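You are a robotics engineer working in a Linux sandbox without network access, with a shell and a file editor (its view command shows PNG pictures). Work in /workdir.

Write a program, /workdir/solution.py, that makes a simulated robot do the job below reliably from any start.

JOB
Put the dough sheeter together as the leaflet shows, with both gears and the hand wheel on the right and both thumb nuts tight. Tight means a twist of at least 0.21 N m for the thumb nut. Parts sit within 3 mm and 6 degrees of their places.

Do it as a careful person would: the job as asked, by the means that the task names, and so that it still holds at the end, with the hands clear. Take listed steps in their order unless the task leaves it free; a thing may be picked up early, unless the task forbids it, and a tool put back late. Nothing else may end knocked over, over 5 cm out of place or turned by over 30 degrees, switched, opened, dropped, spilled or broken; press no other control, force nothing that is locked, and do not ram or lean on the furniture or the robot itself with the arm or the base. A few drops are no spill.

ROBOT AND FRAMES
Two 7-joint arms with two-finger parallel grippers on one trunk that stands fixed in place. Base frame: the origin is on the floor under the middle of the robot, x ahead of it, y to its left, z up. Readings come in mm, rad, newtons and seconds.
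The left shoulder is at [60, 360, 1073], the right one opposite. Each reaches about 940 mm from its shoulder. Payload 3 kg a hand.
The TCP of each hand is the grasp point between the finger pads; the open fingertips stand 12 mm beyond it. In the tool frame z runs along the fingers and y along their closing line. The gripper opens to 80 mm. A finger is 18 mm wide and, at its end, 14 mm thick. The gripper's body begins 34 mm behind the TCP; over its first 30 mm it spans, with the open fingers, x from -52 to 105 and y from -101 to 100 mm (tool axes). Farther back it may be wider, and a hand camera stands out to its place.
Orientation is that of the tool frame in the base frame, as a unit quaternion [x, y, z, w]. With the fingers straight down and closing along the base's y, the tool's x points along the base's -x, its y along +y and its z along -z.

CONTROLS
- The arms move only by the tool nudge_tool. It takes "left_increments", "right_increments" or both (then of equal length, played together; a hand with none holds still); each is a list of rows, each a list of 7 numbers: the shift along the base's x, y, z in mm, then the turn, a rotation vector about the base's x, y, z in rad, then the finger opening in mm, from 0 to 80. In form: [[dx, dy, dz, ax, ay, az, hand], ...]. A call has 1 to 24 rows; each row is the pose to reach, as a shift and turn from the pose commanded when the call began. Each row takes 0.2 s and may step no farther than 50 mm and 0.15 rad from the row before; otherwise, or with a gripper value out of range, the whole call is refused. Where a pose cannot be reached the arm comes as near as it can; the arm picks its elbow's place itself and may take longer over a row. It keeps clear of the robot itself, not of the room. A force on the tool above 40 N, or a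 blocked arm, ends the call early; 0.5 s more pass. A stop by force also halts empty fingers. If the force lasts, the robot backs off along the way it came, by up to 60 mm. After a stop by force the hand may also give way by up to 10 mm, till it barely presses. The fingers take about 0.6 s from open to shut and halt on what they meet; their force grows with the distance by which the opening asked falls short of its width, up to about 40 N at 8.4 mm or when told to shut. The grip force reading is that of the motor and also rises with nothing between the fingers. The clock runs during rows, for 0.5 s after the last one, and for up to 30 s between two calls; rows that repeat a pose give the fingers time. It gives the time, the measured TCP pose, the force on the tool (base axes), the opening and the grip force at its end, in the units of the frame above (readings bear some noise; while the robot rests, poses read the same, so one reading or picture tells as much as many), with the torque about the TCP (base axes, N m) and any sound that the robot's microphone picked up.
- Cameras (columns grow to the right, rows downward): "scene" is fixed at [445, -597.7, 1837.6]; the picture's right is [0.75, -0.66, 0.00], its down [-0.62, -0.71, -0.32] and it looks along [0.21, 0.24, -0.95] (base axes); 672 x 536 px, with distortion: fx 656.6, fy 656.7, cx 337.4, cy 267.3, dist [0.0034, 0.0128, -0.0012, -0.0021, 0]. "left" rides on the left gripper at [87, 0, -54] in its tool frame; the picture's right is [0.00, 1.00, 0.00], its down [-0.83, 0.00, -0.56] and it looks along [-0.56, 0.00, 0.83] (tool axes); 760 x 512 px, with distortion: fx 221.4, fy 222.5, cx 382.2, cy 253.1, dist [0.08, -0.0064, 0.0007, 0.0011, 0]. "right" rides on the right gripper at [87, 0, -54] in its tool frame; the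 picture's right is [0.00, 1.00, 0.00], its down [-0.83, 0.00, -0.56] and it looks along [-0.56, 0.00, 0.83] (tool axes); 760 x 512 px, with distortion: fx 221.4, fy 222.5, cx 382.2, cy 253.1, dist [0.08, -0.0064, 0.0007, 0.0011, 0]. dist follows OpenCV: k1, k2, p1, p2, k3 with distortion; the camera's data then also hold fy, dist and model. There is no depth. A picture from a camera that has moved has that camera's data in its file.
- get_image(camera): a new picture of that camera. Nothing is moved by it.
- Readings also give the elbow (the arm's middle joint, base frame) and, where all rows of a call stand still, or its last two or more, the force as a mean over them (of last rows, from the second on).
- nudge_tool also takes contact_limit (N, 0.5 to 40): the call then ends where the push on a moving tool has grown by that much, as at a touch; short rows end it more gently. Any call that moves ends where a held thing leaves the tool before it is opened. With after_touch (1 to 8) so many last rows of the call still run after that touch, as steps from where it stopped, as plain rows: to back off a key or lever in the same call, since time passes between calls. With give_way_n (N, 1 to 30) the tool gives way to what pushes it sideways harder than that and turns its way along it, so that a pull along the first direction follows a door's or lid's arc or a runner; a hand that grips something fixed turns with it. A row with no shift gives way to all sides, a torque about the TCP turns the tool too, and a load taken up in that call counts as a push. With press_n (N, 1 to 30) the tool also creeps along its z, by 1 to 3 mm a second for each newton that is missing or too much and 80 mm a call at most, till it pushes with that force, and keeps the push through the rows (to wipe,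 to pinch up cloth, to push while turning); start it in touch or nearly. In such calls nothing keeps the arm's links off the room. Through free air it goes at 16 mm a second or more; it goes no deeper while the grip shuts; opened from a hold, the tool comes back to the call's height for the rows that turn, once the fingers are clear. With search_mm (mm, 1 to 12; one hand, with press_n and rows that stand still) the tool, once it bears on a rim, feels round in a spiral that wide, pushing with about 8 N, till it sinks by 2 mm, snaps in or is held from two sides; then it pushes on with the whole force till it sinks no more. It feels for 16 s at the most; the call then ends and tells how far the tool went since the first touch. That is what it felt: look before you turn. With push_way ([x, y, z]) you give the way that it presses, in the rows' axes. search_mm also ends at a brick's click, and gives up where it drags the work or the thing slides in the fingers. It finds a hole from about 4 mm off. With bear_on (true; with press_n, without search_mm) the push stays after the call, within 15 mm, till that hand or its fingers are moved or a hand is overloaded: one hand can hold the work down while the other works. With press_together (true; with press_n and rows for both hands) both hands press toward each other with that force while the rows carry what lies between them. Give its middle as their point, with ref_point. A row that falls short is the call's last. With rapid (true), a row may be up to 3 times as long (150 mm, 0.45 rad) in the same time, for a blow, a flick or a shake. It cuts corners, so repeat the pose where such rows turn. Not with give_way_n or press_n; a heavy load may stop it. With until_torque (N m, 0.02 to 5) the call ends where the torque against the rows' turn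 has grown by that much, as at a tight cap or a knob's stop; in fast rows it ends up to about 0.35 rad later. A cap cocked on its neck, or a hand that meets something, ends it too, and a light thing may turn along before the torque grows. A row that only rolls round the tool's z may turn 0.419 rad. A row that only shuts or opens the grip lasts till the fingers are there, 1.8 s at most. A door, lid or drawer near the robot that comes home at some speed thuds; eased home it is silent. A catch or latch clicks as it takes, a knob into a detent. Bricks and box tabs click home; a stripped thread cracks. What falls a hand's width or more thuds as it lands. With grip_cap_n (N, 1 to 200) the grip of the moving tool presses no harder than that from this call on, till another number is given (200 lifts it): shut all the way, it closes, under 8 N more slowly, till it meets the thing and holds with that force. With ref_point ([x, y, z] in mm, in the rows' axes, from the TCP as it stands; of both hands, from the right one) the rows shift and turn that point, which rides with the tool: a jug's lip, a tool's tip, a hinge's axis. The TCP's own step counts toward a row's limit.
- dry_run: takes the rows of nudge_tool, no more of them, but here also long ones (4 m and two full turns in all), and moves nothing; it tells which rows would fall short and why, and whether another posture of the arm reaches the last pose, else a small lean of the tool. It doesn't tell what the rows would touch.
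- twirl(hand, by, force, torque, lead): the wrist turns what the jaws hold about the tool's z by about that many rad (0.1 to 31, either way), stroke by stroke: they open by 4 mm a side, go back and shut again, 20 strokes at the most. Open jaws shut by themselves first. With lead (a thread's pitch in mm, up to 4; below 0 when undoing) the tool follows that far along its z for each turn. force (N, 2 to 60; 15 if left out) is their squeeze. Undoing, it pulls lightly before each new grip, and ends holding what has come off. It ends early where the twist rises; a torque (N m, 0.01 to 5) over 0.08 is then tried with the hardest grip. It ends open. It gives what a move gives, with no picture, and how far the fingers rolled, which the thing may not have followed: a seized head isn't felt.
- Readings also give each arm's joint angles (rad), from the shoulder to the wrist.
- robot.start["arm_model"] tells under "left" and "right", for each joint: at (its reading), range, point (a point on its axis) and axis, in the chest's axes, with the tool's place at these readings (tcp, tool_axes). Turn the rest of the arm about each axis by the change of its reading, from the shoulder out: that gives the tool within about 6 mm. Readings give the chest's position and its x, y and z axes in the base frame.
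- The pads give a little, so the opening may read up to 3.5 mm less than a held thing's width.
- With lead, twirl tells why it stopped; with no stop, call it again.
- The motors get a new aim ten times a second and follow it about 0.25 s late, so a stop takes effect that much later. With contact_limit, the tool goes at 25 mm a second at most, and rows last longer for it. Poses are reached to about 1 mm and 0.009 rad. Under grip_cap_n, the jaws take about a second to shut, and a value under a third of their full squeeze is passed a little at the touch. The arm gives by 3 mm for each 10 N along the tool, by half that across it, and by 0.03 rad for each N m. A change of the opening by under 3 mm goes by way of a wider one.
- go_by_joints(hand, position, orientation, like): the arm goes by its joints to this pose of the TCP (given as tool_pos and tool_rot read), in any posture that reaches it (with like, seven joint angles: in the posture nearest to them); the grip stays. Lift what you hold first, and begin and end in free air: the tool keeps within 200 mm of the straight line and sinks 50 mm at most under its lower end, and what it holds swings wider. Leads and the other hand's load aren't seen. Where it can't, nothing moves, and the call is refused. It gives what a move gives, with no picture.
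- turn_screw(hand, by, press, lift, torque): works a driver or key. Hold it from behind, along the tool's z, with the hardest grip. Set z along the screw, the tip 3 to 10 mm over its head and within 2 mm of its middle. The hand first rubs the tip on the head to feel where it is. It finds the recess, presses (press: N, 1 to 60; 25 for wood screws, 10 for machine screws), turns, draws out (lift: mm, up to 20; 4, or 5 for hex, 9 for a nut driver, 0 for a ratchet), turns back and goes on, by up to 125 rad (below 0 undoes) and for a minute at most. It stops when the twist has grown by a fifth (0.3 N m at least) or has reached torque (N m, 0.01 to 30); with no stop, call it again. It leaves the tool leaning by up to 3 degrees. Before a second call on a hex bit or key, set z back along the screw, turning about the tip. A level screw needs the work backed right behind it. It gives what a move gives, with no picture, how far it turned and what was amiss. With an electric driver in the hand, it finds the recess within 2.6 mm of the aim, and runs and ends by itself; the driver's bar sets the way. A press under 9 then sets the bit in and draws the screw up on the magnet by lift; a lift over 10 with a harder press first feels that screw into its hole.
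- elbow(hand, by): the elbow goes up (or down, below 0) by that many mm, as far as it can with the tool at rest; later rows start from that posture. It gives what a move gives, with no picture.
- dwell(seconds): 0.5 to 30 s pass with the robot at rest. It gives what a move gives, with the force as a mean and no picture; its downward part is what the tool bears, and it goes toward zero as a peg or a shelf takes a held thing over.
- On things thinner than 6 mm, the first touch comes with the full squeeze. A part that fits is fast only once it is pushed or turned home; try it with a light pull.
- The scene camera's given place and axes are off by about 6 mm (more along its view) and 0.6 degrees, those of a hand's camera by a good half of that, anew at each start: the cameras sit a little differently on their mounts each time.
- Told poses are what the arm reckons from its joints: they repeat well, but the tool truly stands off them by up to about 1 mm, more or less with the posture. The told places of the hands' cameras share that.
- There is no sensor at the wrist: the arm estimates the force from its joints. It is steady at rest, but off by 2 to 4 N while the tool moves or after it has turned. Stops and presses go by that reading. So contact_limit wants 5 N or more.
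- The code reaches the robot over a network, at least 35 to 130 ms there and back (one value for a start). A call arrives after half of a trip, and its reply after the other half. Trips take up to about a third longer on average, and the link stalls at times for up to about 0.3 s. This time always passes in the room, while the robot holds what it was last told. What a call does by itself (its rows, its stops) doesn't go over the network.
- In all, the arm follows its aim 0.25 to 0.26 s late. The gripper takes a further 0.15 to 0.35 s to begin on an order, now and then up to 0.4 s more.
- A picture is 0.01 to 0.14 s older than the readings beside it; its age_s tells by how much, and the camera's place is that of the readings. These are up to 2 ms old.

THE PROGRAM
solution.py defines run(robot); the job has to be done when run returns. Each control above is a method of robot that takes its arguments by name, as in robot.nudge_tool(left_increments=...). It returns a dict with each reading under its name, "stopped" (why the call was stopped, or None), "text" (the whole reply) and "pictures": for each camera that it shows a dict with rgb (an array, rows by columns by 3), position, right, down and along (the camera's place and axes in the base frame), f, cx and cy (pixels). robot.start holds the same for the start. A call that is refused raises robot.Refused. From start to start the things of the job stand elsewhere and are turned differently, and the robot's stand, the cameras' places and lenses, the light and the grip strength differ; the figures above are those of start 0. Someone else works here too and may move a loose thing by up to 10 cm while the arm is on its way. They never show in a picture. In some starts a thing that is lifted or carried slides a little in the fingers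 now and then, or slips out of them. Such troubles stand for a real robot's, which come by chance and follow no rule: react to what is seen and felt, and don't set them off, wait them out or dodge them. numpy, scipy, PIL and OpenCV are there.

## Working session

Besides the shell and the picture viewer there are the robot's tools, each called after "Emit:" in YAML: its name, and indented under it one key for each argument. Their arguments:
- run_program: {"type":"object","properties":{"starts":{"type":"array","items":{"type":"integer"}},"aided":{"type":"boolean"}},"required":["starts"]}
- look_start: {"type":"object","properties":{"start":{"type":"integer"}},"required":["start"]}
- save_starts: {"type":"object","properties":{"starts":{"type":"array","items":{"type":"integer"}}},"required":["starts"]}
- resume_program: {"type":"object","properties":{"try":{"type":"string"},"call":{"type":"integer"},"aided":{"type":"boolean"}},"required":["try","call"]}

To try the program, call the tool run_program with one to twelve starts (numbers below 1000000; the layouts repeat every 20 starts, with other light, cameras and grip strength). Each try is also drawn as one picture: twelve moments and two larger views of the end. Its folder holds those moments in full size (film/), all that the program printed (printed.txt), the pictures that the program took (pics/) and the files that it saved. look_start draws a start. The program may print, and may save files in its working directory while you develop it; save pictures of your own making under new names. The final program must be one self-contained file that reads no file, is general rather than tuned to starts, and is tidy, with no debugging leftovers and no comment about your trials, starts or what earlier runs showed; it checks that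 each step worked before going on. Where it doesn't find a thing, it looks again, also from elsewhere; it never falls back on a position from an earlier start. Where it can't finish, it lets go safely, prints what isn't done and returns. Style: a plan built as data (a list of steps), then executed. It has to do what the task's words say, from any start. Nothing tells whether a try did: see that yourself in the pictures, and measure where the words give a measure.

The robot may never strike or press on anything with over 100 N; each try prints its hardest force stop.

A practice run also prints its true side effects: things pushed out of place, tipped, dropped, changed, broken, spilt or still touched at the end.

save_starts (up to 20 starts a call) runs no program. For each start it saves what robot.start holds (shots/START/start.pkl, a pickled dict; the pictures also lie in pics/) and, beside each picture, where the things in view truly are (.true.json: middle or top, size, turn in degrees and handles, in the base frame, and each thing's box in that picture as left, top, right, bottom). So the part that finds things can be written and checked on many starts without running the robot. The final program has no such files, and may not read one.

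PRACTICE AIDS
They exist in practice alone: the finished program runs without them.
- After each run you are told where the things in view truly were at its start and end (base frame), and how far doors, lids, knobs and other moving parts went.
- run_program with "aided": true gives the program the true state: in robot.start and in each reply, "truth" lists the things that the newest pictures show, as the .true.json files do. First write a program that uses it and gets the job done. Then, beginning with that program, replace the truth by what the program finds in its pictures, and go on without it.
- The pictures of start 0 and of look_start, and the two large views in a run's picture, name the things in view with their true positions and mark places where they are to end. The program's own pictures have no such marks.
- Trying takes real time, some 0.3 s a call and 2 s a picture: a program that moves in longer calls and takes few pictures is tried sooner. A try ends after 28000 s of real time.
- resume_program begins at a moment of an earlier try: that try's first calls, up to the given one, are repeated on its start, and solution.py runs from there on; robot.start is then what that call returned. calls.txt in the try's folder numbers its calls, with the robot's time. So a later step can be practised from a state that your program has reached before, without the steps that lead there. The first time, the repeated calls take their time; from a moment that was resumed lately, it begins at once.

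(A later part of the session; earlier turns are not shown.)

```bash
cd /workdir && cat src/10_head.py src/20_shapes.py
```

```text
"""Puts the dough sheeter together as its leaflet shows.

Lengths are in mm. A pose is a 4 x 4 matrix. The frame's own x points to its right (the gear
side) and its y to its back, as seen from the feed plate.
"""
import contextlib
import copy
import itertools
from collections import Counter, namedtuple

import cv2
import numpy as np
from scipy.spatial import ConvexHull
from scipy.spatial.distance import cdist
from scipy.spatial.transform import Rotation


class Trouble(Exception):
    """A step did not go as it should."""


# ---------------------------------------------------------------- poses

def shift(x=0.0, y=0.0, z=0.0):
    pose = np.eye(4)
    pose[:3, 3] = x, y, z
    return pose


def spin(vector):
    pose = np.eye(4)
    pose[:3, :3] = cv2.Rodrigues(np.array(vector, float))[0]
    return pose


def turn(axis, degrees):
    return spin(np.eye(3)["xyz".index(axis)] * np.radians(degrees))


def inverse(pose):
    back = np.eye(4)
    back[:3, :3] = pose[:3, :3].T
    back[:3, 3] = -pose[:3, 3] @ pose[:3, :3]
    return back


def apply(pose, points):
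    return np.asarray(points, float) @ pose[:3, :3].T + pose[:3, 3]


def step_between(start, end):
    """Shift and rotation vector, in base axes, that lead from one pose to the other."""
    rotation = Rotation.from_matrix(end[:3, :3] @ start[:3, :3].T)
    return np.concatenate([end[:3, 3] - start[:3, 3], rotation.as_rotvec()])


def stepped(pose, step):
    moved = spin(step[3:]) @ pose
    moved[:3, 3] = pose[:3, 3] + step[:3]
    return moved


def length(vectors):
    return np.sqrt(np.sum(np.square(vectors), axis=-1))


def unit(vectors):
    return vectors / (length(vectors)[..., None] + 1e-12)


def gap(start, end):
    """Distance (mm) and angle (degrees) between two poses."""
    step = step_between(start, end)
    return length(step[:3]), np.degrees(length(step[3:]))


def heading(tool):
    """By how many degrees a hand that points down is turned about the vertical."""
    return np.degrees(np.arctan2(-tool[0, 1], tool[1, 1]))


DOWN = turn("y", 180)


# ---------------------------------------------------------------- shapes

class Shape:
    """A rigid thing: convex solids that hide and collide, and the edges that a camera sees.

    Its lies are its poses on the table, the first being the right way up. Its twins are the turns
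    after which it serves just as well.
    """

    def __init__(self, name, tint, spacing):
        self.name, self.tint, self.spacing = name, tint, spacing
        self.solids, self.rods = [], []
        self.points, self.tangents, self.skin = (np.zeros((0, 3)),) * 3
        self.lies, self.perches = [np.eye(4)], []
        self.yaws, self.yaw_doubt, self.place_doubt = range(0, 180, 12), 10, 5
        self.twins = [np.eye(4), turn("z", 180)]

    def solid(self, corners, tint=None):
        corners = np.array(corners, float)
        planes = np.unique(ConvexHull(corners).equations.round(4), axis=0)
        self.solids.append((corners, planes, tint or self.tint))
        self.claim(corners)

    def claim(self, corners):
        """Adds a convex body to the skin: the points by which gaps are measured."""
        pitch, skin = 1.5 * self.spacing, [corners]
        for a, b, c in corners[ConvexHull(corners).simplices]:
            shares = np.linspace(0, 1, int(max(length(b - a), length(c - b)) / pitch) + 2)
            u, v = (grid.reshape(-1, 1) for grid in np.meshgrid(shares, shares))
            skin.append(a + u * (b - a + v * (c - b)))
        skin = np.concatenate(skin)
        spread = np.unique((skin / pitch).round(), axis=0, return_index=True)[1]
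        self.skin = np.concatenate([self.skin, corners, [corners.mean(0)], skin[spread]])
        self.middle = (self.skin.min(0) + self.skin.max(0)) / 2
        self.half = self.skin.max(0) - self.middle
        self.radius = length(self.skin - self.middle).max()

    def shares(self, extent):
        count = max(1, int(extent / self.spacing))
        return (np.arange(count)[:, None] + 0.5) / count

    def edge(self, points, tangents):
        self.points = np.concatenate([self.points, points])
        self.tangents = np.concatenate([self.tangents, np.broadcast_to(tangents, points.shape)])

    def path(self, *corners):
        corners = np.array(corners, float)
        for a, b in zip(corners, corners[1:]):
            self.edge(a + self.shares(length(b - a)) * (b - a), unit(b - a))

    def ring(self, centre, axis, radius, first=0, sweep=360):
        u, v = np.roll(np.eye(3), -axis, 0)[1:]
        arc = np.radians(sweep) * max(radius, 4 * self.spacing)
        angles = np.radians(first + sweep * self.shares(arc))
        cos, sin = np.cos(angles), np.sin(angles)
        self.edge(centre + radius * (cos * u + sin * v), cos * v - sin * u)

    def block(self, xs, ys, zs):
        self.solid(list(itertools.product(xs, ys, zs)))

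    def box(self, xs, ys, zs):
        self.block(xs, ys, zs)
        rim = [(xs[i], ys[j]) for i, j in ((0, 0), (1, 0), (1, 1), (0, 1), (0, 0))]
        for z in zs:
            self.path(*[(x, y, z) for x, y in rim])
        for x, y in rim[1:]:
            self.path((x, y, zs[0]), (x, y, zs[1]))

    def rod(self, foot, axis, extent, radius, rims=(0, 1), tint=None):
        along, u, v = np.roll(np.eye(3), -axis, 0)
        ends = np.array([foot, foot + along * extent])
        angles = np.linspace(0, 2 * np.pi, 20, endpoint=False)[:, None]
        self.solid(np.concatenate(ends[:, None] + radius * (np.cos(angles) * u + np.sin(angles) * v)), tint)
        self.rods.append((foot + self.shares(extent) * extent * along, along, radius))
        for end in rims:
            self.ring(ends[end], axis, radius)

    def may_tumble(self, *turns):
        """Adds the ways in which it may lie after a fall."""
        for rotation in itertools.starmap(turn, turns):
            self.lies.append(shift(z=abs(rotation[2, :3]) @ self.half) @ rotation @ shift(*-self.middle))

    def attach(self, other, place):
        """Takes on the solids and edges of another shape that sits at that place."""
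        for corners, _, tint in other.solids:
            self.solid(corners + place, tint)
        self.edge(other.points + place, other.tangents)
        self.rods += [(centres + place, along, radius) for centres, along, radius in other.rods]

    def outline(self, eye):
        """Points and tangents of all edges, with the sides of round parts as the eye sees them."""
        points, tangents = [self.points], [self.tangents]
        for centres, along, radius in self.rods:
            toward = eye - centres[0] - along * ((eye - centres[0]) @ along)
            cos = min(radius / length(toward), 1)
            aside = np.sqrt(1 - cos ** 2) * np.cross(along, unit(toward))
            points += [centres + radius * (cos * unit(toward) + side * aside) for side in BOTH]
            tangents.append(np.tile(along, (2 * len(centres), 1)))
        return np.concatenate(points), np.concatenate(tangents)

    def hides(self, points, eye, swell=-0.2):
        """Which points lie behind the shape for this eye."""
        hidden = np.zeros(len(points), bool)
        near = length(np.cross(unit(points - eye), self.middle - eye)) < self.radius + 2
        for _, planes, _ in self.solids if near.any() else ():
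            start = points[near] @ planes[:, :3].T + planes[:, 3] - swell
            rise = (eye - points[near]) @ planes[:, :3].T + 1e-9
            crossing = -start / rise
            enters = np.where(rise < 0, crossing, 0).max(1, initial=0)
            hidden[near] |= enters < np.where(rise >= 0, crossing, 1).min(1, initial=1)
        return hidden

    def distance(self, points, ample):
        """How near the nearest point comes, up to what is ample; below 0 where it is inside."""
        points = points[(abs(points - self.middle) < self.half + ample).all(1)]
        if not len(points):
            return ample
        return min(ample, *((planes[:, :3] @ points.T + planes[:, 3:]).max(0).min() for _, planes, _ in self.solids))


BOTH, AMPLE = (-1, 1), 20.0
TINTS = RED, YELLOW, PALE, DARK = "red", "yellow", "pale", "dark"
WALL_X, SLOT_Y, STUD_Y, PIN_Y, FEED_Y = 90, 35, 7, 63, -45
BASE_TOP, SLOT_FOOT, FEED_TOP, POST_TOP, STUD_TOP = 15.5, 49.5, 82.5, 131, 161
CRADLE = 46


def frame_shape():
    shape = Shape("sheeter frame", RED, 4)
    shape.yaws = range(0, 360, 10)
    shape.box((-112.5, 112.5), (-84.4, 84.4), (0, BASE_TOP))
    for side in BOTH:
        faces = [side * WALL_X - 6.7, side * WALL_X + 6.7]
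        for end in BOTH:
            profile = [(SLOT_Y + end * y, z) for y, z in (
                (45.7, BASE_TOP), (41.85, POST_TOP - 0.2), (14.5, POST_TOP - 0.2), (12.75, POST_TOP - 3.5),
                (12.75, SLOT_FOOT), (12.75, BASE_TOP))]
            shape.solid([(x, y, z) for x in faces for y, z in profile])
            for y, z in profile[:5]:
                shape.path(*[(x, y, z) for x in faces])
            for x in faces:
                shape.path((x, SLOT_Y, BASE_TOP), *[(x, y, z) for y, z in profile[:5]], (x, SLOT_Y, SLOT_FOOT))
        shape.block(faces, (SLOT_Y - 14, SLOT_Y + 14), (BASE_TOP, SLOT_FOOT))
        shape.box((side * 45.5, side * 58.5), (-72.3, -17.7), (BASE_TOP, FEED_TOP))
        shape.block((-70, 70), (SLOT_Y + side * 31, SLOT_Y + side * 34), (BASE_TOP, BASE_TOP + 5))
        shape.rod((side * WALL_X, STUD_Y, POST_TOP), 2, 29.5, 4, (0,), PALE)
        shape.rod((side * WALL_X, PIN_Y, POST_TOP), 2, 10, 4, (0,), PALE)
        shape.rod((side * WALL_X, PIN_Y, POST_TOP + 13), 2, 1, 2.4, (), PALE)
        shape.rod((side * 52, FEED_Y, FEED_TOP), 2, 6, 4, (0,), PALE)
        shape.rod((side * 52, FEED_Y, FEED_TOP + 10.4), 2, 1, 2.1, (), PALE)
    return shape


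def bearing_shape(colour, tint, height, seat_below, seat_above):
    shape = Shape(colour + " bearing", tint, 1.6)
    shape.yaw_doubt, seat = 90, 6.35
    shape.block((-11.45, 11.45), (-12, 12), (seat * seat_below, height - seat * seat_above))
    for side in BOTH:
        shape.block((-11.45, 11.45), (side * seat, side * 12), (0, height))
        for z, notched, first in ((0.1, seat_below, 0), (height - 0.2, seat_above, 180)):
            rim = [(0, 12), (7.65, 12), (7.65, 17.85), (11.45, 17.85), (11.45, seat * notched)]
            if notched:
                shape.ring((side * 11.45, 0, z), 0, seat, first, 180)
            for end in BOTH:
                shape.path(*[(side * x, end * y, z) for x, y in rim + [(0, seat)] * notched])
        for end in BOTH:
            shape.block((side * 7.65, side * 11.45), (end * 11, end * 17.85), (0, height))
            for x, y in rim[1:4]:
                shape.path((side * x, end * y, 0), (side * x, end * y, height))
    shape.may_tumble(("x", 90), ("y", 90))
    if seat_below != seat_above:
        shape.may_tumble(("x", -90), ("y", -90), ("x", 180))
    return shape


def roller_shape(name, with_wheel):
    shape = Shape(name, PALE, 3)
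    shape.yaws = range(0, 360, 6)
    shape.twins = [turn("x", roll) for roll in (0, 15, -15)]
    shape.perches = [shift(z=CRADLE)]
    shape.lies = [shift(z=27) @ turn("y", -5.2) if with_wheel else shift(z=20.3)]
    shape.rod((-76.8, 0, 0), 0, 153.6, 20)
    shape.rod((-105, 0, 0), 0, 28.2, 6, (0,))
    shape.rod((76.8, 0, 0), 0, 29, 6, ())
    shape.rod((105.8, 0, 0), 0, 9.4, 20.3, tint=YELLOW)
    if with_wheel:
        shape.rod((122, 0, 0), 0, 9, 37.8, tint=DARK)
        shape.claim(shape.solids[-1][0] + (31, 0, 0))  # wherever the handle may stand
    return shape


def tray_shape():
    shape = Shape("flour tray", PALE, 3)
    shape.block((-73, 73), (-27, 27), (0, 2))
    for side in BOTH:
        shape.block((side * 73, side * 74.6), (-27, 27), (0, 19.8))
        shape.block((-73, 73), (side * 27, side * 28.6), (0, 19.8))
        shape.path((side * 74.6, -23, 19.8), (side * 74.6, 23, 19.8))
        shape.path((-69, side * 28.6, 19.8), (69, side * 28.6, 19.8))
    return shape


def bar_shape():
    shape = Shape("cap bar", PALE, 2)
    shape.box((-10.9, 10.9), (-41.9, 41.9), (0, 9.9))
    for end in BOTH:
        shape.ring((0, end * 28, 9.9), 2, 4.65)
    return shape


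def nut_shape():
    shape = Shape("thumb nut", YELLOW, 1.5)
    shape.yaws, shape.yaw_doubt = [0], 1
    shape.twins = [turn("z", yaw) for yaw in range(0, 360, 30)]
    shape.rod((0, 0, 4), 2, 9.8, 14.7)
    shape.rod((0, 0, 0), 2, 4, 9, (0,))
    for z in (0, 13.8):
        shape.ring((0, 0, z), 2, 4.65)
    shape.may_tumble(("x", 90), ("x", -90), ("x", 180))
    return shape


def plate_shape():
    shape = Shape("feed plate", PALE, 3)
    shape.yaws = range(0, 180, 6)
    shape.block((-76, 76), (-52, 52), (0, 3.5))
    for side in BOTH:
        shape.box((side * 73, side * 75.9), (-52, 52), (3.5, 19.9))
        shape.path((-73, side * 52, 3.5), (73, side * 52, 3.5))
        shape.ring((side * 52, 0, 3.5), 2, 4.55)
    return shape


def leaflet_shape():
    shape = Shape("leaflet", PALE, 8)
    shape.yaws, shape.place_doubt = range(-120, -59, 3), 40
    corners = [(-210, 146, 265), (-210, 0, 1), (210, 0, 1), (210, 146, 265)]
    shape.solid(corners + [(x, y + 3, z - 1) for x, y, z in corners])
    shape.path(*corners)
    return shape


def bag_shape():
    shape = Shape("semolina bag", YELLOW, 7)
    shape.box((-48, 48), (-35, 35), (0, 150))
    return shape


def rest_shape():
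    shape = Shape("roller rest", YELLOW, 5)
    for side in BOTH:
        cheek = (side * 85, side * 95)
        shape.block(cheek, (-62, 62), (10, 39))
        shape.box(cheek, (-30, 30), (10, 48))
    shape.box((-100, 100), (-75, 75), (0, 10))
    return shape


def finger_shape():
    """One finger in the tool's axes, with its pad at y = 0."""
    shape = Shape("finger", DARK, 6)
    shape.block((-9, 9), (0, 14), (-6, 12))
    shape.solid([(x, y, z) for x in (-11, 11)
                 for y, z in ((7, -4), (15, -4), (27, -22), (27, -36), (9, -36))])
    return shape


def palm_shape():
    shape = Shape("palm", PALE, 12)
    shape.block((-20, 20), (-102, 102), (-75, -33))
    return shape


def wrist_shape():
    """What lies behind and beside the palm: plug, camera, its strut and the last link."""
    shape = Shape("wrist", PALE, 12)
    shape.solid([(side * x, end * 102, z) for side in BOTH for end in BOTH for x, z in ((20, -65), (28, -97))])
    shape.block((-53, -20), (-18, 18), (-80, -45.5))
    shape.solid([(x, side * 14, z) for side in BOTH for x, z in ((75, -60), (93, -49), (110, -73), (93, -85))])
    shape.block((20, 85), (-14, 14), (-97, -68))
    shape.rod((0, 0, -260), 2, 163, 46)
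    return shape


FRAME, TRAY, BAR, NUT, PLATE = frame_shape(), tray_shape(), bar_shape(), nut_shape(), plate_shape()
BRASS = bearing_shape("brass", YELLOW, 18, False, True)
WHITE = bearing_shape("white", PALE, 41, True, True)
BLACK = bearing_shape("black", DARK, 21, True, False)
WHEEL_ROLLER, PLAIN_ROLLER = roller_shape("wheel roller", True), roller_shape("plain roller", False)
LEAFLET, FINGER, PALM, WRIST = leaflet_shape(), finger_shape(), palm_shape(), wrist_shape()
BAG, REST = bag_shape(), rest_shape()
ROLLERS, SMALL = (WHEEL_ROLLER, PLAIN_ROLLER), (BRASS, WHITE, BLACK, BAR, NUT)


class Thing:
    """A shape at a pose. The score tells how well the pictures bear it out."""

    def __init__(self, shape, pose, score=0.0):
        self.shape, self.pose, self.score = shape, pose, score

    def skin(self):
        return apply(self.pose, self.shape.skin)

    def hides(self, points, eye, swell):
        back = inverse(self.pose)
        return self.shape.hides(apply(back, points), apply(back, eye), swell)

    def centre(self):
        return apply(self.pose, self.shape.middle)

    def lie(self):
        return max(self.shape.lies, key=lambda lie: lie[2, :3] @ self.pose[2, :3])

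    def is_upright(self):
        return self.lie() is self.shape.lies[0]

    def moved(self, motion):
        return Thing(self.shape, motion @ self.pose, self.score)

    def distance(self, other):
        """The gap to another thing, up to AMPLE; below 0 where they overlap."""
        if length(self.centre() - other.centre()) > self.shape.radius + other.shape.radius + AMPLE:
            return AMPLE
        return min(one.shape.distance(apply(inverse(one.pose) @ two.pose, two.shape.skin), AMPLE)
                   for one, two in ((self, other), (other, self)))


def gripper(tool, opening):
    fingers = [Thing(FINGER, tool @ turn("z", yaw) @ shift(y=opening / 2)) for yaw in (0, 180)]
    return fingers + [Thing(PALM, tool)]
```

```bash
cd /workdir && cat src/30_vision.py src/34_fit.py src/36_find.py
```

```text
# ---------------------------------------------------------------- pictures

TABLE_Z, TABLE_DEPTH, TABLE_WIDTH = 740.0, 675.0, 1080.0
Table = namedtuple("Table", "front back right left")
MOUNT = np.array([[0, -0.8271, -0.5621, 86.9], [1, 0, 0, 0], [0, -0.5621, 0.8271, -53.3], [0, 0, 0, 1]])


def ramp(values, none, full):
    return np.clip((values - none) / (full - none), 0, 1)


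def sample(image, pixels, method=cv2.INTER_LINEAR):
    pixels = np.clip(pixels, -99, 9999).astype(np.float32)
    return cv2.remap(image, pixels[..., 0], pixels[..., 1], method, borderMode=cv2.BORDER_REPLICATE)


def table_grid(xs, ys, z=TABLE_Z):
    return np.stack(np.meshgrid(xs, ys, [z], indexing="ij"), -1)[:, :, 0]


class Picture:
    """An image with its camera. That of a hand knows where the fingers block the view."""

    def __init__(self, data, opening=None):
        self.rgb = np.asarray(data["rgb"])
        self.focal = np.array([data["f"], data.get("fy", data["f"])])
        self.centre = np.array([data["cx"], data["cy"]])
        self.lens = np.array(data.get("dist", np.zeros(5)), float)
        self.told = shift(*data["position"])
        self.told[:3, :3] = Rotation.from_matrix(
            np.column_stack([data["right"], data["down"], data["along"]])).as_matrix()
        self.tool = self.told @ inverse(MOUNT)
        self.gripper = [] if opening is None else gripper(self.tool, opening)
        tone = np.sqrt(self.rgb.astype(np.float32) + 4) * 16
        self.tone = cv2.GaussianBlur(tone, (0, 0), 0.8)
        self.grain = max(1.5, float(np.median(length(np.diff(self.tone[::4], axis=1)))))
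        across, down = (cv2.Sobel(self.tone, cv2.CV_32F, *order, scale=1 / 8) for order in ((1, 0), (0, 1)))
        self.slopes = cv2.GaussianBlur(
            np.dstack([(a * b).sum(2) for a, b in ((across, across), (across, down), (down, down))]), (0, 0), 0.7)
        self.correct(np.eye(4))

    def correct(self, offset):
        """Puts the camera where it truly sits, given its offset from the told pose."""
        self.pose = self.told @ offset
        self.eye = self.pose[:3, 3]

    def project(self, points, pose=None):
        pose = self.pose if pose is None else pose
        local = (points - pose[:3, 3]) @ pose[:3, :3]
        depth = np.maximum(local[..., 2], length(local[..., :2]) / 2.5 + 1e-6)
        x, y = local[..., 0] / depth, local[..., 1] / depth
        k1, k2, p1, p2, k3 = self.lens
        r2 = x * x + y * y
        gain = 1 + r2 * (k1 + r2 * (k2 + r2 * k3)) + 2 * (p1 * y + p2 * x)
        return np.stack([x * gain + p2 * r2, y * gain + p1 * r2], -1) * self.focal + self.centre

    def shows(self, points, blockers=()):
        pixels = self.project(points)
        seen = ((pixels > 3) & (pixels < np.array(self.rgb.shape[1::-1]) - 4)).all(-1)
        for blocker in [*self.gripper, *blockers]:
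            seen[seen] = ~blocker.hides(points[seen], self.eye, 1.0 if blocker in self.gripper else -0.2)
        return seen

    def support(self, points, normals):
        """From 0 to 1: how clearly an edge with that normal runs through each point."""
        xx, xy, yy = np.moveaxis(sample(self.slopes, self.project(points)), -1, 0)
        square = xx * normals[:, 0] ** 2 + 2 * xy * normals[:, 0] * normals[:, 1] + yy * normals[:, 1] ** 2
        return ramp(np.sqrt(abs(square)) - np.sqrt(abs(xx + yy - square)), 0.4 * self.grain, 3 + self.grain)

    def colours(self):
        """Per pixel: log red/green, log green/blue and log green."""
        logs = np.log(cv2.GaussianBlur(self.rgb.astype(np.float32), (0, 0), 0.9) + 4)
        return np.dstack([logs[..., 0] - logs[..., 1], logs[..., 1] - logs[..., 2], logs[..., 1]])

    def open_view(self, blockers=()):
        """1 at the pixels that show the room, 0 at the hand, the blockers and the picture's rim."""
        view = np.zeros(self.rgb.shape[:2], np.uint8)
        view[1:430 if self.gripper else -1, 1:-1] = 1
        for blocker in [*self.gripper[:2], *blockers]:
            for corners, _, _ in blocker.shape.solids:
                hull = cv2.convexHull(self.project(apply(blocker.pose, corners)).astype(np.int32))
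                cv2.fillConvexPoly(view, hull, 0)
                cv2.polylines(view, [hull], True, 0, 14 if blocker.shape is FINGER else 3)
        return view

    def colours_at(self, points):
        """The colours seen toward a grid of points, and which of those are in view."""
        pixels = self.project(points)
        return sample(self.colours(), pixels), sample(self.open_view(), pixels, cv2.INTER_NEAREST) > 0

    def tints(self, table):
        """Per pixel, from 0 to 1: how much it differs from the table top toward each of the TINTS."""
        top, seen = self.colours_at(table_grid(np.arange(table.front, table.back, 6),
                                               np.arange(table.right, table.left, 6)))
        colours = self.colours()
        red, yellow, _ = np.moveaxis(colours - wood_colour(top[seen]).astype(np.float32), -1, 0)
        around = cv2.medianBlur((colours[::4, ::4, 2] * 45).astype(np.uint8), 45)
        dark = cv2.resize(around, red.shape[::-1]) / np.float32(45) - colours[..., 2]
        pale = ramp(-red - yellow, 0.12, 0.32)
        return np.dstack([ramp(red - 0.3 * yellow, 0.15, 0.35), ramp(yellow, 0.15, 0.4), pale,
                          np.maximum(ramp(dark, 0.45, 0.95), pale * ramp(dark, -0.1, 0.3))])


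def wood_colour(colours):
    """The colour of the table top among colours that mostly are of it."""
    wood = np.array([0.26, 0.44, 4.5])
    for spread in (0.15, 0.1, 0.07, 0.07):
        alike = (abs(colours - wood) < (spread, 1.3 * spread, 1.0)).all(-1)
        if alike.sum() > 50:
            wood = np.median(colours[alike], 0)
    return wood


def find_table(pictures):
    """The rectangle of the table's size that holds the most wood."""
    pitch = 5
    xs, ys = np.arange(100, 1300, pitch), np.arange(-1000, 800, pitch)
    grid = table_grid(xs, ys)
    ahead = (abs(grid[..., 0] - 620) < 200) & (abs(grid[..., 1]) < 400)
    votes = np.zeros(grid.shape[:2], np.float32)
    for picture in pictures:
        colours, seen = picture.colours_at(grid)
        colours = colours - wood_colour(colours[seen & ahead])
        wooden = (abs(colours[..., 0] - 0.01) < 0.055) & (abs(colours[..., 1] - 0.03) < 0.13)
        votes += seen * np.where(wooden & (colours[..., 2] > -0.6), 1.0, -0.5)
    window = np.ones((int(TABLE_DEPTH / pitch), int(TABLE_WIDTH / pitch)), np.float32)
    column, row = cv2.minMaxLoc(cv2.matchTemplate(votes, window, cv2.TM_CCORR))[3]
    return Table(xs[row], xs[row] + TABLE_DEPTH, ys[column], ys[column] + TABLE_WIDTH)


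# ---------------------------------------------------------------- fitting shapes to pictures

def spans(x=0, y=0, z=0, about_x=0, about_y=0, about_z=0):
    """How far a pose may be off, given in mm and degrees."""
    return np.array([x, y, z, *np.radians([about_x, about_y, about_z])], float)


def motion(basis, step):
    return basis @ stepped(np.eye(4), step) @ inverse(basis)


def edges_in_view(thing, picture, blockers):
    """The edge points that the picture shows, their normals in it, and their weights."""
    points, tangents = thing.shape.outline(apply(inverse(thing.pose), picture.eye))
    points, tangents = apply(thing.pose, points), tangents @ thing.pose[:3, :3].T
    seen = picture.shows(points, [thing, *blockers])
    points, tangents = points[seen], tangents[seen]
    along = picture.project(points + tangents) - picture.project(points)
    return points, unit(along)[:, ::-1] * (-1, 1), np.minimum(length(along) * thing.shape.spacing / 2.5, 1)


def edge_score(thing, pictures, blockers):
    """The share of the edges in view that the pictures bear out."""
    found, sought = 0.0, 5.0
    for picture in pictures:
        points, normals, weights = edges_in_view(thing, picture, blockers)
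        if len(points):
            found += picture.support(points[None], normals)[0] @ weights
            sought += weights.sum()
    return found / sought


def by_score(things):
    return sorted(things, key=lambda thing: -thing.score)


def search(thing, pictures, blockers, basis, span):
    """The best pose on a grid round the given one."""
    pitch = 2 * min(length(picture.eye - thing.centre()) / picture.focal[0] for picture in pictures)
    counts = np.ceil(span / pitch * np.repeat([1, thing.shape.radius], 3)).astype(int)
    steps = np.array(list(itertools.product(*(np.linspace(-s, s, 2 * n + 1) for s, n in zip(span, counts)))))
    rotations = basis[:3, :3] @ Rotation.from_rotvec(steps[:, 3:]).as_matrix()
    scores = np.full(len(steps), 1e-6)
    for picture in pictures:
        edges = edges_in_view(thing, picture, blockers)
        points, normals, weights = (values[::len(values) // 120 + 1] for values in edges)
        local = apply(inverse(basis), points)
        for first in range(0, len(steps) * bool(len(points)), 1000):
            batch = slice(first, first + 1000)
            moved = local @ rotations[batch].transpose(0, 2, 1) + apply(basis, steps[batch, None, :3])
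            scores[batch] += picture.support(moved, normals) @ weights
    scores *= 1 - 0.04 * length(steps / (span + 1e-9))
    return thing.moved(motion(basis, steps[scores.argmax()]))


def match_edges(thing, picture, blockers, reach):
    """Per edge point: pixels to the edge in the picture, their change per mm, and a weight."""
    points, normals, weights = edges_in_view(thing, picture, blockers)
    if not len(points):
        return points, weights, points, weights
    pixels, offsets = picture.project(points), np.arange(-reach - 1.5, reach + 1.6, 0.5)
    across = pixels[:, None] + offsets[:, None] * normals[:, None]
    profiles = sum(sample(picture.tone, across + aside * normals[:, None, ::-1] * (1, -1), cv2.INTER_CUBIC)
                   for aside in (-1.2, 0, 1.2)) / 3
    slope = length(profiles[:, 2:] - profiles[:, :-2])
    before, here, after = slope[:, :-2], slope[:, 1:-1], slope[:, 2:]
    merit = ((here > before) & (here >= after)) * here * np.exp(-(offsets[2:-2] / reach) ** 2)
    best = np.arange(len(points)), merit.argmax(1)
    bend = np.minimum(before[best] - 2 * here[best] + after[best], -1e-3)
    misses = offsets[2:-2][best[1]] + np.clip(0.25 * (before[best] - after[best]) / bend, -0.5, 0.5)
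    rates = np.column_stack([((picture.project(points + 0.1 * axis) - pixels) * normals).sum(1) / 0.1
                             for axis in np.eye(3)])
    return points, misses, rates, weights * (merit[best] > 0) * ramp(here[best], picture.grain, 8 + picture.grain)


def levers(points, rates, basis):
    """How the misses change with the six motions in the axes of the basis."""
    rates = rates @ basis[:3, :3]
    return np.hstack([rates, np.cross(apply(inverse(basis), points), rates)])


def robust_step(slopes, misses, weights, reach, so_far):
    """Least squares that disregards stray matches; the unknowns count in their usual errors."""
    step = np.zeros(len(so_far))
    for _ in range(8):
        weighted = slopes.T * weights / (1 + (3 * (misses - slopes @ step) / reach) ** 2) ** 2
        step = np.linalg.solve(weighted @ slopes + np.eye(len(step)), weighted @ misses - so_far)
    return step


def refine(thing, pictures, blockers, basis, span):
    """Draws the thing onto the edges next to its own."""
    total, fitted = np.zeros(6), thing
    for reach in (3, 2, 1.5):
        matches = [match_edges(fitted, picture, blockers, reach) for picture in pictures]
        points, misses, rates, weights = map(np.concatenate, zip(*matches))
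        total += robust_step(levers(points, rates, basis) * span, misses, weights, reach, total)
        fitted = thing.moved(motion(basis, total * span))
    fitted.score = edge_score(fitted, pictures, blockers)
    return fitted


def fit_standing(thing, pictures, blockers, distance, angle):
    """Fits a thing that stands on the table and may be off by so many mm and degrees."""
    centre, fits = shift(*thing.centre()), []
    sectors = int(np.ceil(angle / 10))
    span = spans(distance, distance, about_z=angle / sectors)
    for yaw in np.linspace(-angle, angle, 2 * sectors + 1)[1::2]:
        near = search(thing.moved(centre @ turn("z", yaw) @ inverse(centre)), pictures, blockers, centre, span)
        near.score = edge_score(near, pictures, blockers)
        fits.append(near)
    fits = [refine(near, pictures, blockers, shift(*near.centre()), span) for near in by_score(fits)[:2]]
    return by_score(fits)[0]


def fit_propped(thing, pictures, blockers):
    """Fits a thing that may lie tilted, with one edge on something else."""
    for span in (spans(z=7, about_x=18, about_y=18), spans(4, 4, about_z=12)) * 2:
        thing = search(thing, pictures, blockers, shift(*thing.centre()), span)
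    return refine(thing, pictures, blockers, shift(*thing.centre()), spans(3, 3, 3, 8, 8, 8))


def fit_held(thing, picture, blockers):
    """Fits a thing in the fingers. The more it would have slid or turned, the clearer that has to show."""
    tool, loose = picture.tool, thing.shape is not NUT
    upright, sinking = shift(*tool[:3, 3]), spans(z=8)
    sliding, settling = spans(x=6 * loose, z=6, about_y=7), spans(2 * loose, 0.2, 2, 0.7, 3, 0.5)
    theories = [(0, np.eye(4), tool, spans(), settling / 40), (0.03, np.eye(4), upright, sinking, sinking),
                (0.07, np.eye(4), tool, sliding, settling)]
    theories += [(0.2, turn("y", tilt), tool, sliding, settling) for tilt in (14, -14, 28, -28)]
    theories.append((0.12, np.eye(4), tool, spans(z=3, about_x=15), spans(1, 0.5, 2, 3, 1, 0.5)))
    best, best_merit = thing, -1
    for odds, tilt, basis, coarse, fine in theories:
        if best_merit < 0.95 - odds:
            near = search(thing.moved(tool @ tilt @ inverse(tool)), [picture], blockers, basis, coarse)
            fit = refine(near, [picture], blockers, basis, fine)
            if fit.score - odds > best_merit:
                best, best_merit = fit, fit.score - odds
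    return best


def calibrate(frame, pictures):
    """How a hand's camera sits off its told pose, and the frame's pose, from views of several sides."""
    span = np.concatenate([spans(10, 10, 0.3, about_z=3), spans(4, 4, 4, 0.7, 0.7, 0.7)])
    slopes, misses, weights = [], [], []
    for picture in pictures:
        picture.correct(np.eye(4))
        seen = fit_standing(frame, [picture], [], 14, 3)
        for _ in range(3):
            seen = refine(seen, [picture], [], shift(*seen.centre()), spans(5, 5, 5, 1, 1, 2))
        points, _, rates, weight = match_edges(seen, picture, [], 1.5)
        expected = apply(frame.pose @ inverse(seen.pose), points)
        slopes.append(np.hstack([levers(points, rates, frame.pose), -levers(points, rates, picture.pose)]))
        misses.append(((points - expected) * rates).sum(1))
        weights.append(weight)
    step = span * robust_step(np.concatenate(slopes) * span, np.concatenate(misses), np.concatenate(weights),
                              12, np.zeros(12))
    return stepped(np.eye(4), step[6:]), motion(frame.pose, step[:6] * (1, 1, 0, 1, 1, 1)) @ frame.pose


# ---------------------------------------------------------------- finding things

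class Chart:
    """The tints that the pictures show on level planes over the table."""

    PITCH = 3

    def __init__(self, pictures, table, blockers):
        self.xs = np.arange(table.front, table.back, self.PITCH)
        self.ys = np.arange(table.right, table.left, self.PITCH)
        self.pictures, self.layers = pictures, {}
        self.views = [(picture.tints(table), picture.open_view(blockers)) for picture in pictures]

    def layer(self, height):
        if height not in self.layers:
            grid, sums, weights = table_grid(self.xs, self.ys, TABLE_Z + height), 0, 0.05
            for picture, (tints, view) in zip(self.pictures, self.views):
                pixels, distances = picture.project(grid), length(grid - picture.eye)
                steep = (picture.eye[2] - TABLE_Z) / distances
                weight = (sample(view, pixels, cv2.INTER_NEAREST) * (300 * steep / distances) ** 2)[..., None]
                sums, weights = sums + weight * sample(tints, pixels), weights + weight
            self.layers[height] = dict(zip(TINTS, cv2.split((sums / weights).astype(np.float32))))
        return self.layers[height]

    def likeness(self, shape, pose):
        """Per cell: how much more the shape's tints show inside its outline than round it."""
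        half = int((shape.radius + length(shape.middle[:2])) / self.PITCH) + 8
        solids = [(apply(pose, corners), tint) for corners, _, tint in shape.solids]

        def cover(chosen):
            mask = np.zeros((2 * half + 1,) * 2, np.float32)
            for corners in chosen:
                cells = (corners[:, 1::-1] / self.PITCH + half).round().astype(np.int32)
                cv2.fillConvexPoly(mask, cv2.convexHull(cells), 1)
            return mask

        whole = cover(corners for corners, _ in solids)
        halo = cv2.dilate(whole, cv2.getStructuringElement(cv2.MORPH_ELLIPSE, (9, 9))) - whole
        foot, top = solids[0][0][:, 2].min(), solids[0][0][:, 2].max()
        total, weights = 0, 0
        for share, tint in itertools.product((0.3, 1), TINTS):
            height = int(foot + share * min(top - foot, 40))
            inside = cover(c for c, own in solids if own == tint and c[:, 2].min() - 1 <= height <= c[:, 2].max())
            if inside.any():
                kernel, weight = inside / inside.sum() - halo / halo.sum(), inside.sum() ** 0.3
                total += weight * cv2.filter2D(self.layer(height)[tint], -1, kernel, borderType=cv2.BORDER_CONSTANT)
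                weights += weight
        return total / weights

    def guesses(self, shape, count):
        """The likeliest places of the shape."""
        peaks, guesses, lies = [], [], shape.lies[:1] + shape.perches
        for (kind, lie), yaw in itertools.product(enumerate(lies), shape.yaws):
            likeness = self.likeness(shape, turn("z", yaw) @ lie)
            tops = (likeness >= cv2.dilate(likeness, np.ones((9, 9)))) & (likeness > max(0.04, 0.3 * likeness.max()))
            peaks += [(likeness[i, j], kind, self.xs[i], self.ys[j], yaw) for i, j in np.argwhere(tops)]
        for peak in sorted(peaks, reverse=True):
            if len(guesses) < count and all(
                    (abs(np.subtract(peak, other))[1:] > (0, 14, 14, 45 if shape.yaw_doubt < 90 else 360)).any()
                    for other in guesses):
                guesses.append(peak)
        return [Thing(shape, shift(x, y, TABLE_Z) @ turn("z", yaw) @ lies[kind], likeness)
                for likeness, kind, x, y, yaw in guesses]

    def best_views(self, thing, known, count=3):
        probes = thing.skin()[::len(thing.shape.skin) // 20 + 1]

        def worth(picture):
            sight = picture.eye - thing.centre()
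            return picture.shows(probes, known).mean() * sight[2] / (sight @ sight)

        return sorted(self.pictures, key=worth)[-count:]

    def confirm(self, guess, known):
        """The guess fitted to the edges in the pictures that show it best."""
        shape = guess.shape
        return fit_standing(guess, self.best_views(guess, known), known,
                            shape.place_doubt + shape.radius / 25, shape.yaw_doubt)

    def confirm_fallen(self, guess, known):
        """The same for a part that may lie any way up."""
        views, near = self.best_views(guess, known, 5), [thing for thing in known if thing.distance(guess) < AMPLE]
        fits = [fit_standing(Thing(guess.shape, guess.pose @ lie), views, known, 9, 90) for lie in guess.shape.lies]
        for propped in [fit_propped(fit, views, known) for fit in by_score(fits)[:3] if near and fit.score > 0.35]:
            propped.score -= 0.06
            fits.append(propped)
        return by_score(fits)[0]

    def find(self, wanted, known, least=0.5, fallen=False):
        """Things of the wanted shapes, at most one for each mention, where no known thing is."""
        wanted, found, sightings = list(wanted), [], []
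        for shape in dict.fromkeys(wanted):
            confirm = self.confirm_fallen if fallen and shape.lies[1:] else self.confirm
            free = [guess for guess in self.guesses(shape, 40)
                    if all(guess.distance(thing) > (-8 if fallen else -3) for thing in known)]
            clear = 0
            for guess in free[:12 if shape in SMALL else 5]:
                if clear < wanted.count(shape):
                    sightings.append((guess, confirm(guess, known)))
                    clear += fallen and len(wanted) == 1 and sightings[-1][1].score > 0.75
        for _, thing in sorted(sightings, key=lambda pair: -np.sqrt(pair[0].score) * pair[1].score):
            if thing.shape in wanted and thing.score > least and all(thing.distance(other) > -1 for other in found):
                wanted.remove(thing.shape)
                found.append(thing)
        return found

    def find_rest(self, known):
        """The rest has the table's colour, so it is sought under the rollers that lie on it."""
        cradled = [thing for thing in known if thing.shape in ROLLERS and thing.pose[2, 3] > TABLE_Z + CRADLE - 3]
        guesses = [Thing(REST, roller.pose @ shift(0, side * 42, -CRADLE)) for roller in cradled for side in BOTH]
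        best = by_score(self.confirm(guess, known) for guess in guesses or self.guesses(REST, 8))[:1]
        return [rest for rest in best if guesses or rest.score > 0.3]
```

```bash
cd /workdir && cat src/40_arm.py src/50_room.py
```

```text
# ---------------------------------------------------------------- arms

class Linkage:
    """Kinematics of one arm, solved for the posture with the elbow up."""

    def __init__(self, start, side):
        model = start["arm_model"][side]
        chest = shift(*start["chest position"])
        chest[:3, :3] = np.array(start["chest axes"]).T
        self.at = np.array(model["at"])
        self.low, self.high = np.array(model["range"]).T
        self.low[3] = 0.6
        self.points = apply(chest, model["point"])
        self.axes = unit(np.array(model["axis"]) @ chest[:3, :3].T)
        tool = shift(*model["tcp"])
        tool[:3, :3] = Rotation.from_matrix(np.array(model["tool_axes"]).T).as_matrix()
        self.tool = chest @ tool
        self.shoulder = self.points[0]

    def forward(self, angles):
        """The tool's pose, and a point and the axis of every joint."""
        rotation, offset = np.eye(3), np.zeros(3)
        points, axes = np.empty((7, 3)), np.empty((7, 3))
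        for i, change in enumerate(angles - self.at):
            points[i], axes[i] = rotation @ self.points[i] + offset, rotation @ self.axes[i]
            rotation = rotation @ cv2.Rodrigues(self.axes[i] * change)[0]
            offset = points[i] - rotation @ self.points[i]
        pose = shift(*offset)
        pose[:3, :3] = rotation
        return pose @ self.tool, points, axes

    def first_guess(self, pose):
        reach = apply(pose, (0, 0, -207)) - self.shoulder
        bearing = np.arctan2(reach[1], reach[0])
        out = np.clip((length(reach[:2]) - 300) / 500, 0, 1)
        return np.array([bearing * self.axes[0, 2], 1.1 * out - 0.2, 0, 2.9 - 1.7 * out, 0, 0.5 + 0.6 * out,
                         (bearing - np.radians(heading(pose))) * (self.axes[6] @ self.tool[:3, 2])])

    def spans(self, pose, slack=0):
        return 200 < length(apply(pose, (0, 0, -207)) - self.shoulder) < 805 - slack

    def solve(self, pose, guess=None, margin=0.06):
        """Joint angles that reach the pose with room to every stop, or None."""
        if not self.spans(pose):
            return None
        angles = self.first_guess(pose) if guess is None else np.array(guess)
        angles[2] = 0
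        free, scale = [0, 1, 3, 4, 5, 6], np.array([1, 1, 1, 300, 300, 300])
        for _ in range(25):
            tool, points, axes = self.forward(angles)
            error = step_between(tool, pose) * scale
            if length(error) < 0.1:
                middle = (self.low[6] + self.high[6]) / 2
                angles[6] = (angles[6] - middle + np.pi) % (2 * np.pi) + middle - np.pi
                inside = (angles > self.low + margin).all() and (angles < self.high - margin).all()
                return angles if inside and abs(angles[4]) < 1.5 else None
            slopes = (np.hstack([np.cross(axes, tool[:3, 3] - points), axes]) * scale)[free]
            change = np.linalg.solve(slopes @ slopes.T + 30 * np.eye(6), slopes @ error)
            angles[free] += change * min(1, 0.4 / abs(change).max())
        return None

    def balls(self, angles):
        """Centres of balls of BALL_RADIUS that cover the arm, and such that cover the hand."""
        tool, points, axes = self.forward(angles)
        elbow, wrist, inward = points[3], points[5], -np.sign(self.shoulder[1]) * axes[5]
        forearm = [elbow + share * (wrist - elbow) + aside * inward
                   for share, aside in ((0, -55), (0, 55), (0.3, 0), (0.5, 20), (0.75, 70), (1, 80), (1, 0))]
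        return (np.array([(self.shoulder + elbow) / 2, *forearm, apply(tool, (0, 0, -195))]),
                apply(tool, [(0, -55, -60), (0, 55, -60), (60, 0, -60), (0, 0, -30), (0, 0, -130)]))


BALL_RADIUS = 52
ROW_SHIFT, ROW_TURN, ROW_ROLL, ROWS_PER_CALL = 45, 7.5, 0.4, 22
TOUCH, STROKE, THREAD_PITCH = 7, 4.4, 1.25


def rows_needed(start, end, stride=ROW_SHIFT):
    distance, angle = gap(start, end)
    return max(distance / stride, angle / ROW_TURN)


def eased(rows):
    """Shares of a way that begins and ends gently, no step being longer than one of so many."""
    shares = np.linspace(0, 1, int(1.5 * rows) + 2)[1:]
    return shares ** 2 * (3 - 2 * shares)


def straight(start, end):
    return [stepped(start, share * step_between(start, end)) for share in eased(rows_needed(start, end))]


class Arm:
    """One arm: what it was told, what it reports and what it holds."""

    def __init__(self, robot, side):
        self.robot, self.side = robot, side
        self.linkage = Linkage(robot.start, side)
        self.camera_offset = np.eye(4)
        self.load = self.source = None
        self.note(robot.start)
        self.aim, self.grip = self.pose, 80.0

    def note(self, reply):
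        self.pose = shift(*reply[self.side + "_tool_pos"])
        self.pose[:3, :3] = Rotation.from_quat(reply[self.side + "_tool_rot"]).as_matrix()
        self.angles = np.array(reply[self.side + "_joint angles"])
        self.opening = reply[self.side + "_opening"]
        if self.load and (self.opening < 0.5 or "left the tool" in (reply["stopped"] or "")):
            name, self.load, self.aim = self.load.shape.name, None, self.pose
            raise Trouble(f"the {name} slipped out of the fingers")
        return reply

    def follow(self, poses, **options):
        """Moves through the poses. Returns why it stopped early, or None."""
        for first in range(0, len(poses), ROWS_PER_CALL):
            batch = poses[first:first + ROWS_PER_CALL]
            rows = [step_between(self.aim, pose).tolist() + [float(self.grip)] for pose in batch]
            stopped = self.note(self.robot.nudge_tool(**{self.side + "_increments": rows}, **options))["stopped"]
            self.aim = self.pose if stopped or "press_n" in options else batch[-1]
            if stopped:
                return stopped
        return None

    def go(self, goal):
        """Moves along a straight line through free air."""
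        if max(gap(self.aim, goal)) < 0.5:
            return
        stopped = self.follow(straight(self.aim, goal))
        if stopped or gap(self.pose, goal)[0] > 10:
            self.aim = self.pose
            raise Trouble(f"the {self.side} arm did not get through: {stopped or 'it fell short'}")

    def feel(self, *corners, limit=TOUCH):
        """Creeps along straight lines and stops at a touch. Returns why it stopped, or None."""
        poses = []
        for start, end in zip((self.aim, *corners), corners):
            shares = np.linspace(0, 1, int(rows_needed(start, end, 8)) + 2)[1:]
            poses += [stepped(start, share * step_between(start, end)) for share in shares]
        return self.follow(poses, contact_limit=limit)

        self.grip = min(opening, 80.0)
        self.follow([self.aim] * 3)

    def roll(self, angle):
        """Turns the hand briskly about its own axis by so many rad."""
        poses = [self.aim @ spin((0, 0, part)) for part in np.linspace(0, angle, int(abs(angle) / ROW_ROLL) + 2)[1:]]
        for first in range(0, len(poses), 7):  # under half a turn in each call
            stopped = self.follow(poses[first:first + 7])
            if stopped:
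                raise Trouble(f"the {self.side} hand could not turn: {stopped}")

    def roll_angle(self):
        """How far the hand is rolled from the middle of its range."""
        linkage = self.linkage
        return (self.angles[6] - (linkage.low[6] + linkage.high[6]) / 2) * (linkage.axes[6] @ linkage.tool[:3, 2])

    def twirl(self, by, torque):
        """Screws on by up to so many rad. Returns whether the twist rose to the torque."""
        reply = self.note(self.robot.twirl(hand=self.side, by=by, force=60, torque=torque, lead=THREAD_PITCH))
        self.aim, self.grip = self.pose, self.opening
        return "torque asked" in (reply["stopped"] or "")

    def wring(self):
        """One long, brisk stroke with the hardest grip: the most twist that slipping fingers give."""
        self.roll(-STROKE / 2 - self.roll_angle())
        self.set_grip(0)
        self.roll(STROKE)
        self.set_grip(self.opening + 15)

    def swing(self, angles):
        """Goes by the joints to a posture. Returns whether the robot agreed to."""
        pose = self.linkage.forward(angles)[0]
        try:
            reply = self.robot.go_by_joints(hand=self.side, position=pose[:3, 3].tolist(), like=angles.tolist(),
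                                            orientation=Rotation.from_matrix(pose[:3, :3]).as_quat().tolist())
        except self.robot.Refused:
            return False
        stopped = self.note(reply)["stopped"]
        self.aim = self.pose
        if stopped:
            raise Trouble(f"the {self.side} arm did not get through: {stopped}")
        return True

    def look(self):
        picture = Picture(self.robot.get_image(camera=self.side)["pictures"][self.side], self.opening)
        picture.correct(self.camera_offset)
        self.aim = picture.tool
        return picture


# ---------------------------------------------------------------- free space

def slab(name, xs, ys, top):
    shape = Shape(name, None, 400)
    shape.block(xs, ys, (0, top))
    return Thing(shape, np.eye(4))


def hand(tool, opening, load=None):
    return gripper(tool, opening) + [Thing(WRIST, tool)] + ([load.moved(tool)] if load else [])


def lowest(things):
    return min(thing.skin()[:, 2].min() for thing in things)


def raised(tool, load, floor=TABLE_Z + STUD_TOP + 20):
    """The pose straight above at which hand and load pass over all that is on the table."""
    return shift(z=max(0, floor - lowest(hand(tool, 80, load)))) @ tool


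def folded(angles, share):
    """The posture with the hand drawn that much toward the shoulder."""
    angles = angles.copy()
    angles[[1, 3, 5]] += share * (np.array([-0.4, 2.65, 0.9]) - angles[[1, 3, 5]])
    return angles


class Room:
    """The table with what stands on and beside it, and the two arms."""

    def __init__(self, arms, table):
        self.arms, self.things = arms, []
        self.set_table(table)

    def set_table(self, table):
        self.table = table
        beside = (table.front - 25, table.back + 200)
        self.furniture = [slab("wall", (-600, table.back), (table.right - 300, table.right - 20), 2000),
                          slab("cabinet", beside, (table.left + 10, table.left + 500), 940),
                          slab("hutch", beside, (table.left + 55, table.left + 500), 2000)]
        self.parked = {arm: arm.linkage.solve(self.parking(arm)) for arm in self.arms}

    def holding(self, things):
        """The same room with other things in it."""
        room = copy.copy(self)
        room.things = things
        return room

    def all(self, *shapes):
        return [thing for thing in self.things if thing.shape in shapes]

    def others(self, *known):
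        return [thing for thing in self.things if thing not in known]

    def other_arm(self, arm):
        return self.arms[1 - self.arms.index(arm)]

    def space(self, movers, *ignored):
        """The least gap between the movers and all else."""
        return min(mover.distance(thing) for mover in movers for thing in self.others(*ignored) + self.furniture)

    def has_room(self, arm, angles, other_angles, apart):
        """Whether the arm in this posture keeps clear of the room and of the other arm."""
        balls, knuckles = arm.linkage.balls(angles)
        other = np.concatenate(self.other_arm(arm).linkage.balls(other_angles))
        least = BALL_RADIUS + 3
        near = [thing for thing in self.things if length(balls - thing.centre()).min() < thing.shape.radius + least]
        return (all(piece.shape.distance(balls, least) >= least for piece in self.furniture)
                and all(cdist(balls, thing.skin()).min() >= least for thing in near)
                and cdist(np.concatenate([balls, knuckles]), other).min() > 2 * BALL_RADIUS + apart)

    def reaches(self, arm, tool, load=None):
        """Whether the arm can come straight down to this pose while the other one is parked."""
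        angles, rise = None, raised(tool, load)[2, 3] - tool[2, 3]
        for share in (0, 0.33, 0.66, 1):
            angles = arm.linkage.solve(shift(z=share * rise) @ tool, angles)
            if angles is None or not self.has_room(arm, angles, self.parked[self.other_arm(arm)], 55):
                return False
        return True

    def can_swing(self, arm, first, last):
        """Whether the way is free when the joints turn evenly from one posture to the other."""
        postures = np.linspace(first, last, int(abs(last - first).max() / 0.06) + 2)[1:-1]
        return all(self.space(hand(arm.linkage.forward(angles)[0], arm.opening, arm.load)) > 6
                   and self.has_room(arm, angles, self.other_arm(arm).angles, 25) for angles in postures)

    def routes(self, arm, goal):
        """Free ways from above the hand to above the goal, each as its first pose and its postures."""
        for extra, drawn_in in itertools.product((0, 50, 110, 170), (0, 0.4, 1)):
            floor = TABLE_Z + STUD_TOP + 20 + extra
            up, over = raised(arm.aim, arm.load, floor), raised(goal, arm.load, floor)
            first, last = arm.linkage.solve(up, margin=-0.1), arm.linkage.solve(over, margin=0.02)
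            if first is None or last is None:
                continue
            stations = [first, folded(first, drawn_in), folded(last, drawn_in), last] if drawn_in else [first, last]
            legs = list(zip(stations, stations[1:]))
            if all(self.can_swing(arm, *leg) for leg in legs):
                yield up, [first] + [angles for a, b in legs
                                     for angles in np.linspace(a, b, int(abs(b - a)[:6].max() / 1.2) + 2)[1:]]

    def travel(self, arm, goal):
        """Takes the hand up, across and down to the goal."""
        if gap(arm.aim, goal)[1] < 3 and length((goal - arm.aim)[:2, 3]) < 12:
            return arm.go(goal)
        for up, postures in self.routes(arm, goal):
            arm.go(up)
            if all(abs(arm.angles - angles).max() < 0.1 or arm.swing(angles) for angles in postures):
                return arm.go(goal)
        raise Trouble(f"there is no free way for the {arm.side} arm")

    def parking(self, arm):
        x, y, _ = arm.linkage.shoulder
        return shift(x + 280, np.clip(1.2 * y, self.table.right + 130, self.table.left - 90), 1180) @ DOWN

    def park(self, arm):
        if max(gap(arm.aim, self.parking(arm))) > 15:
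            self.travel(arm, self.parking(arm))

    def bring(self, arm, goal):
        self.park(self.other_arm(arm))
        self.travel(arm, goal)
```

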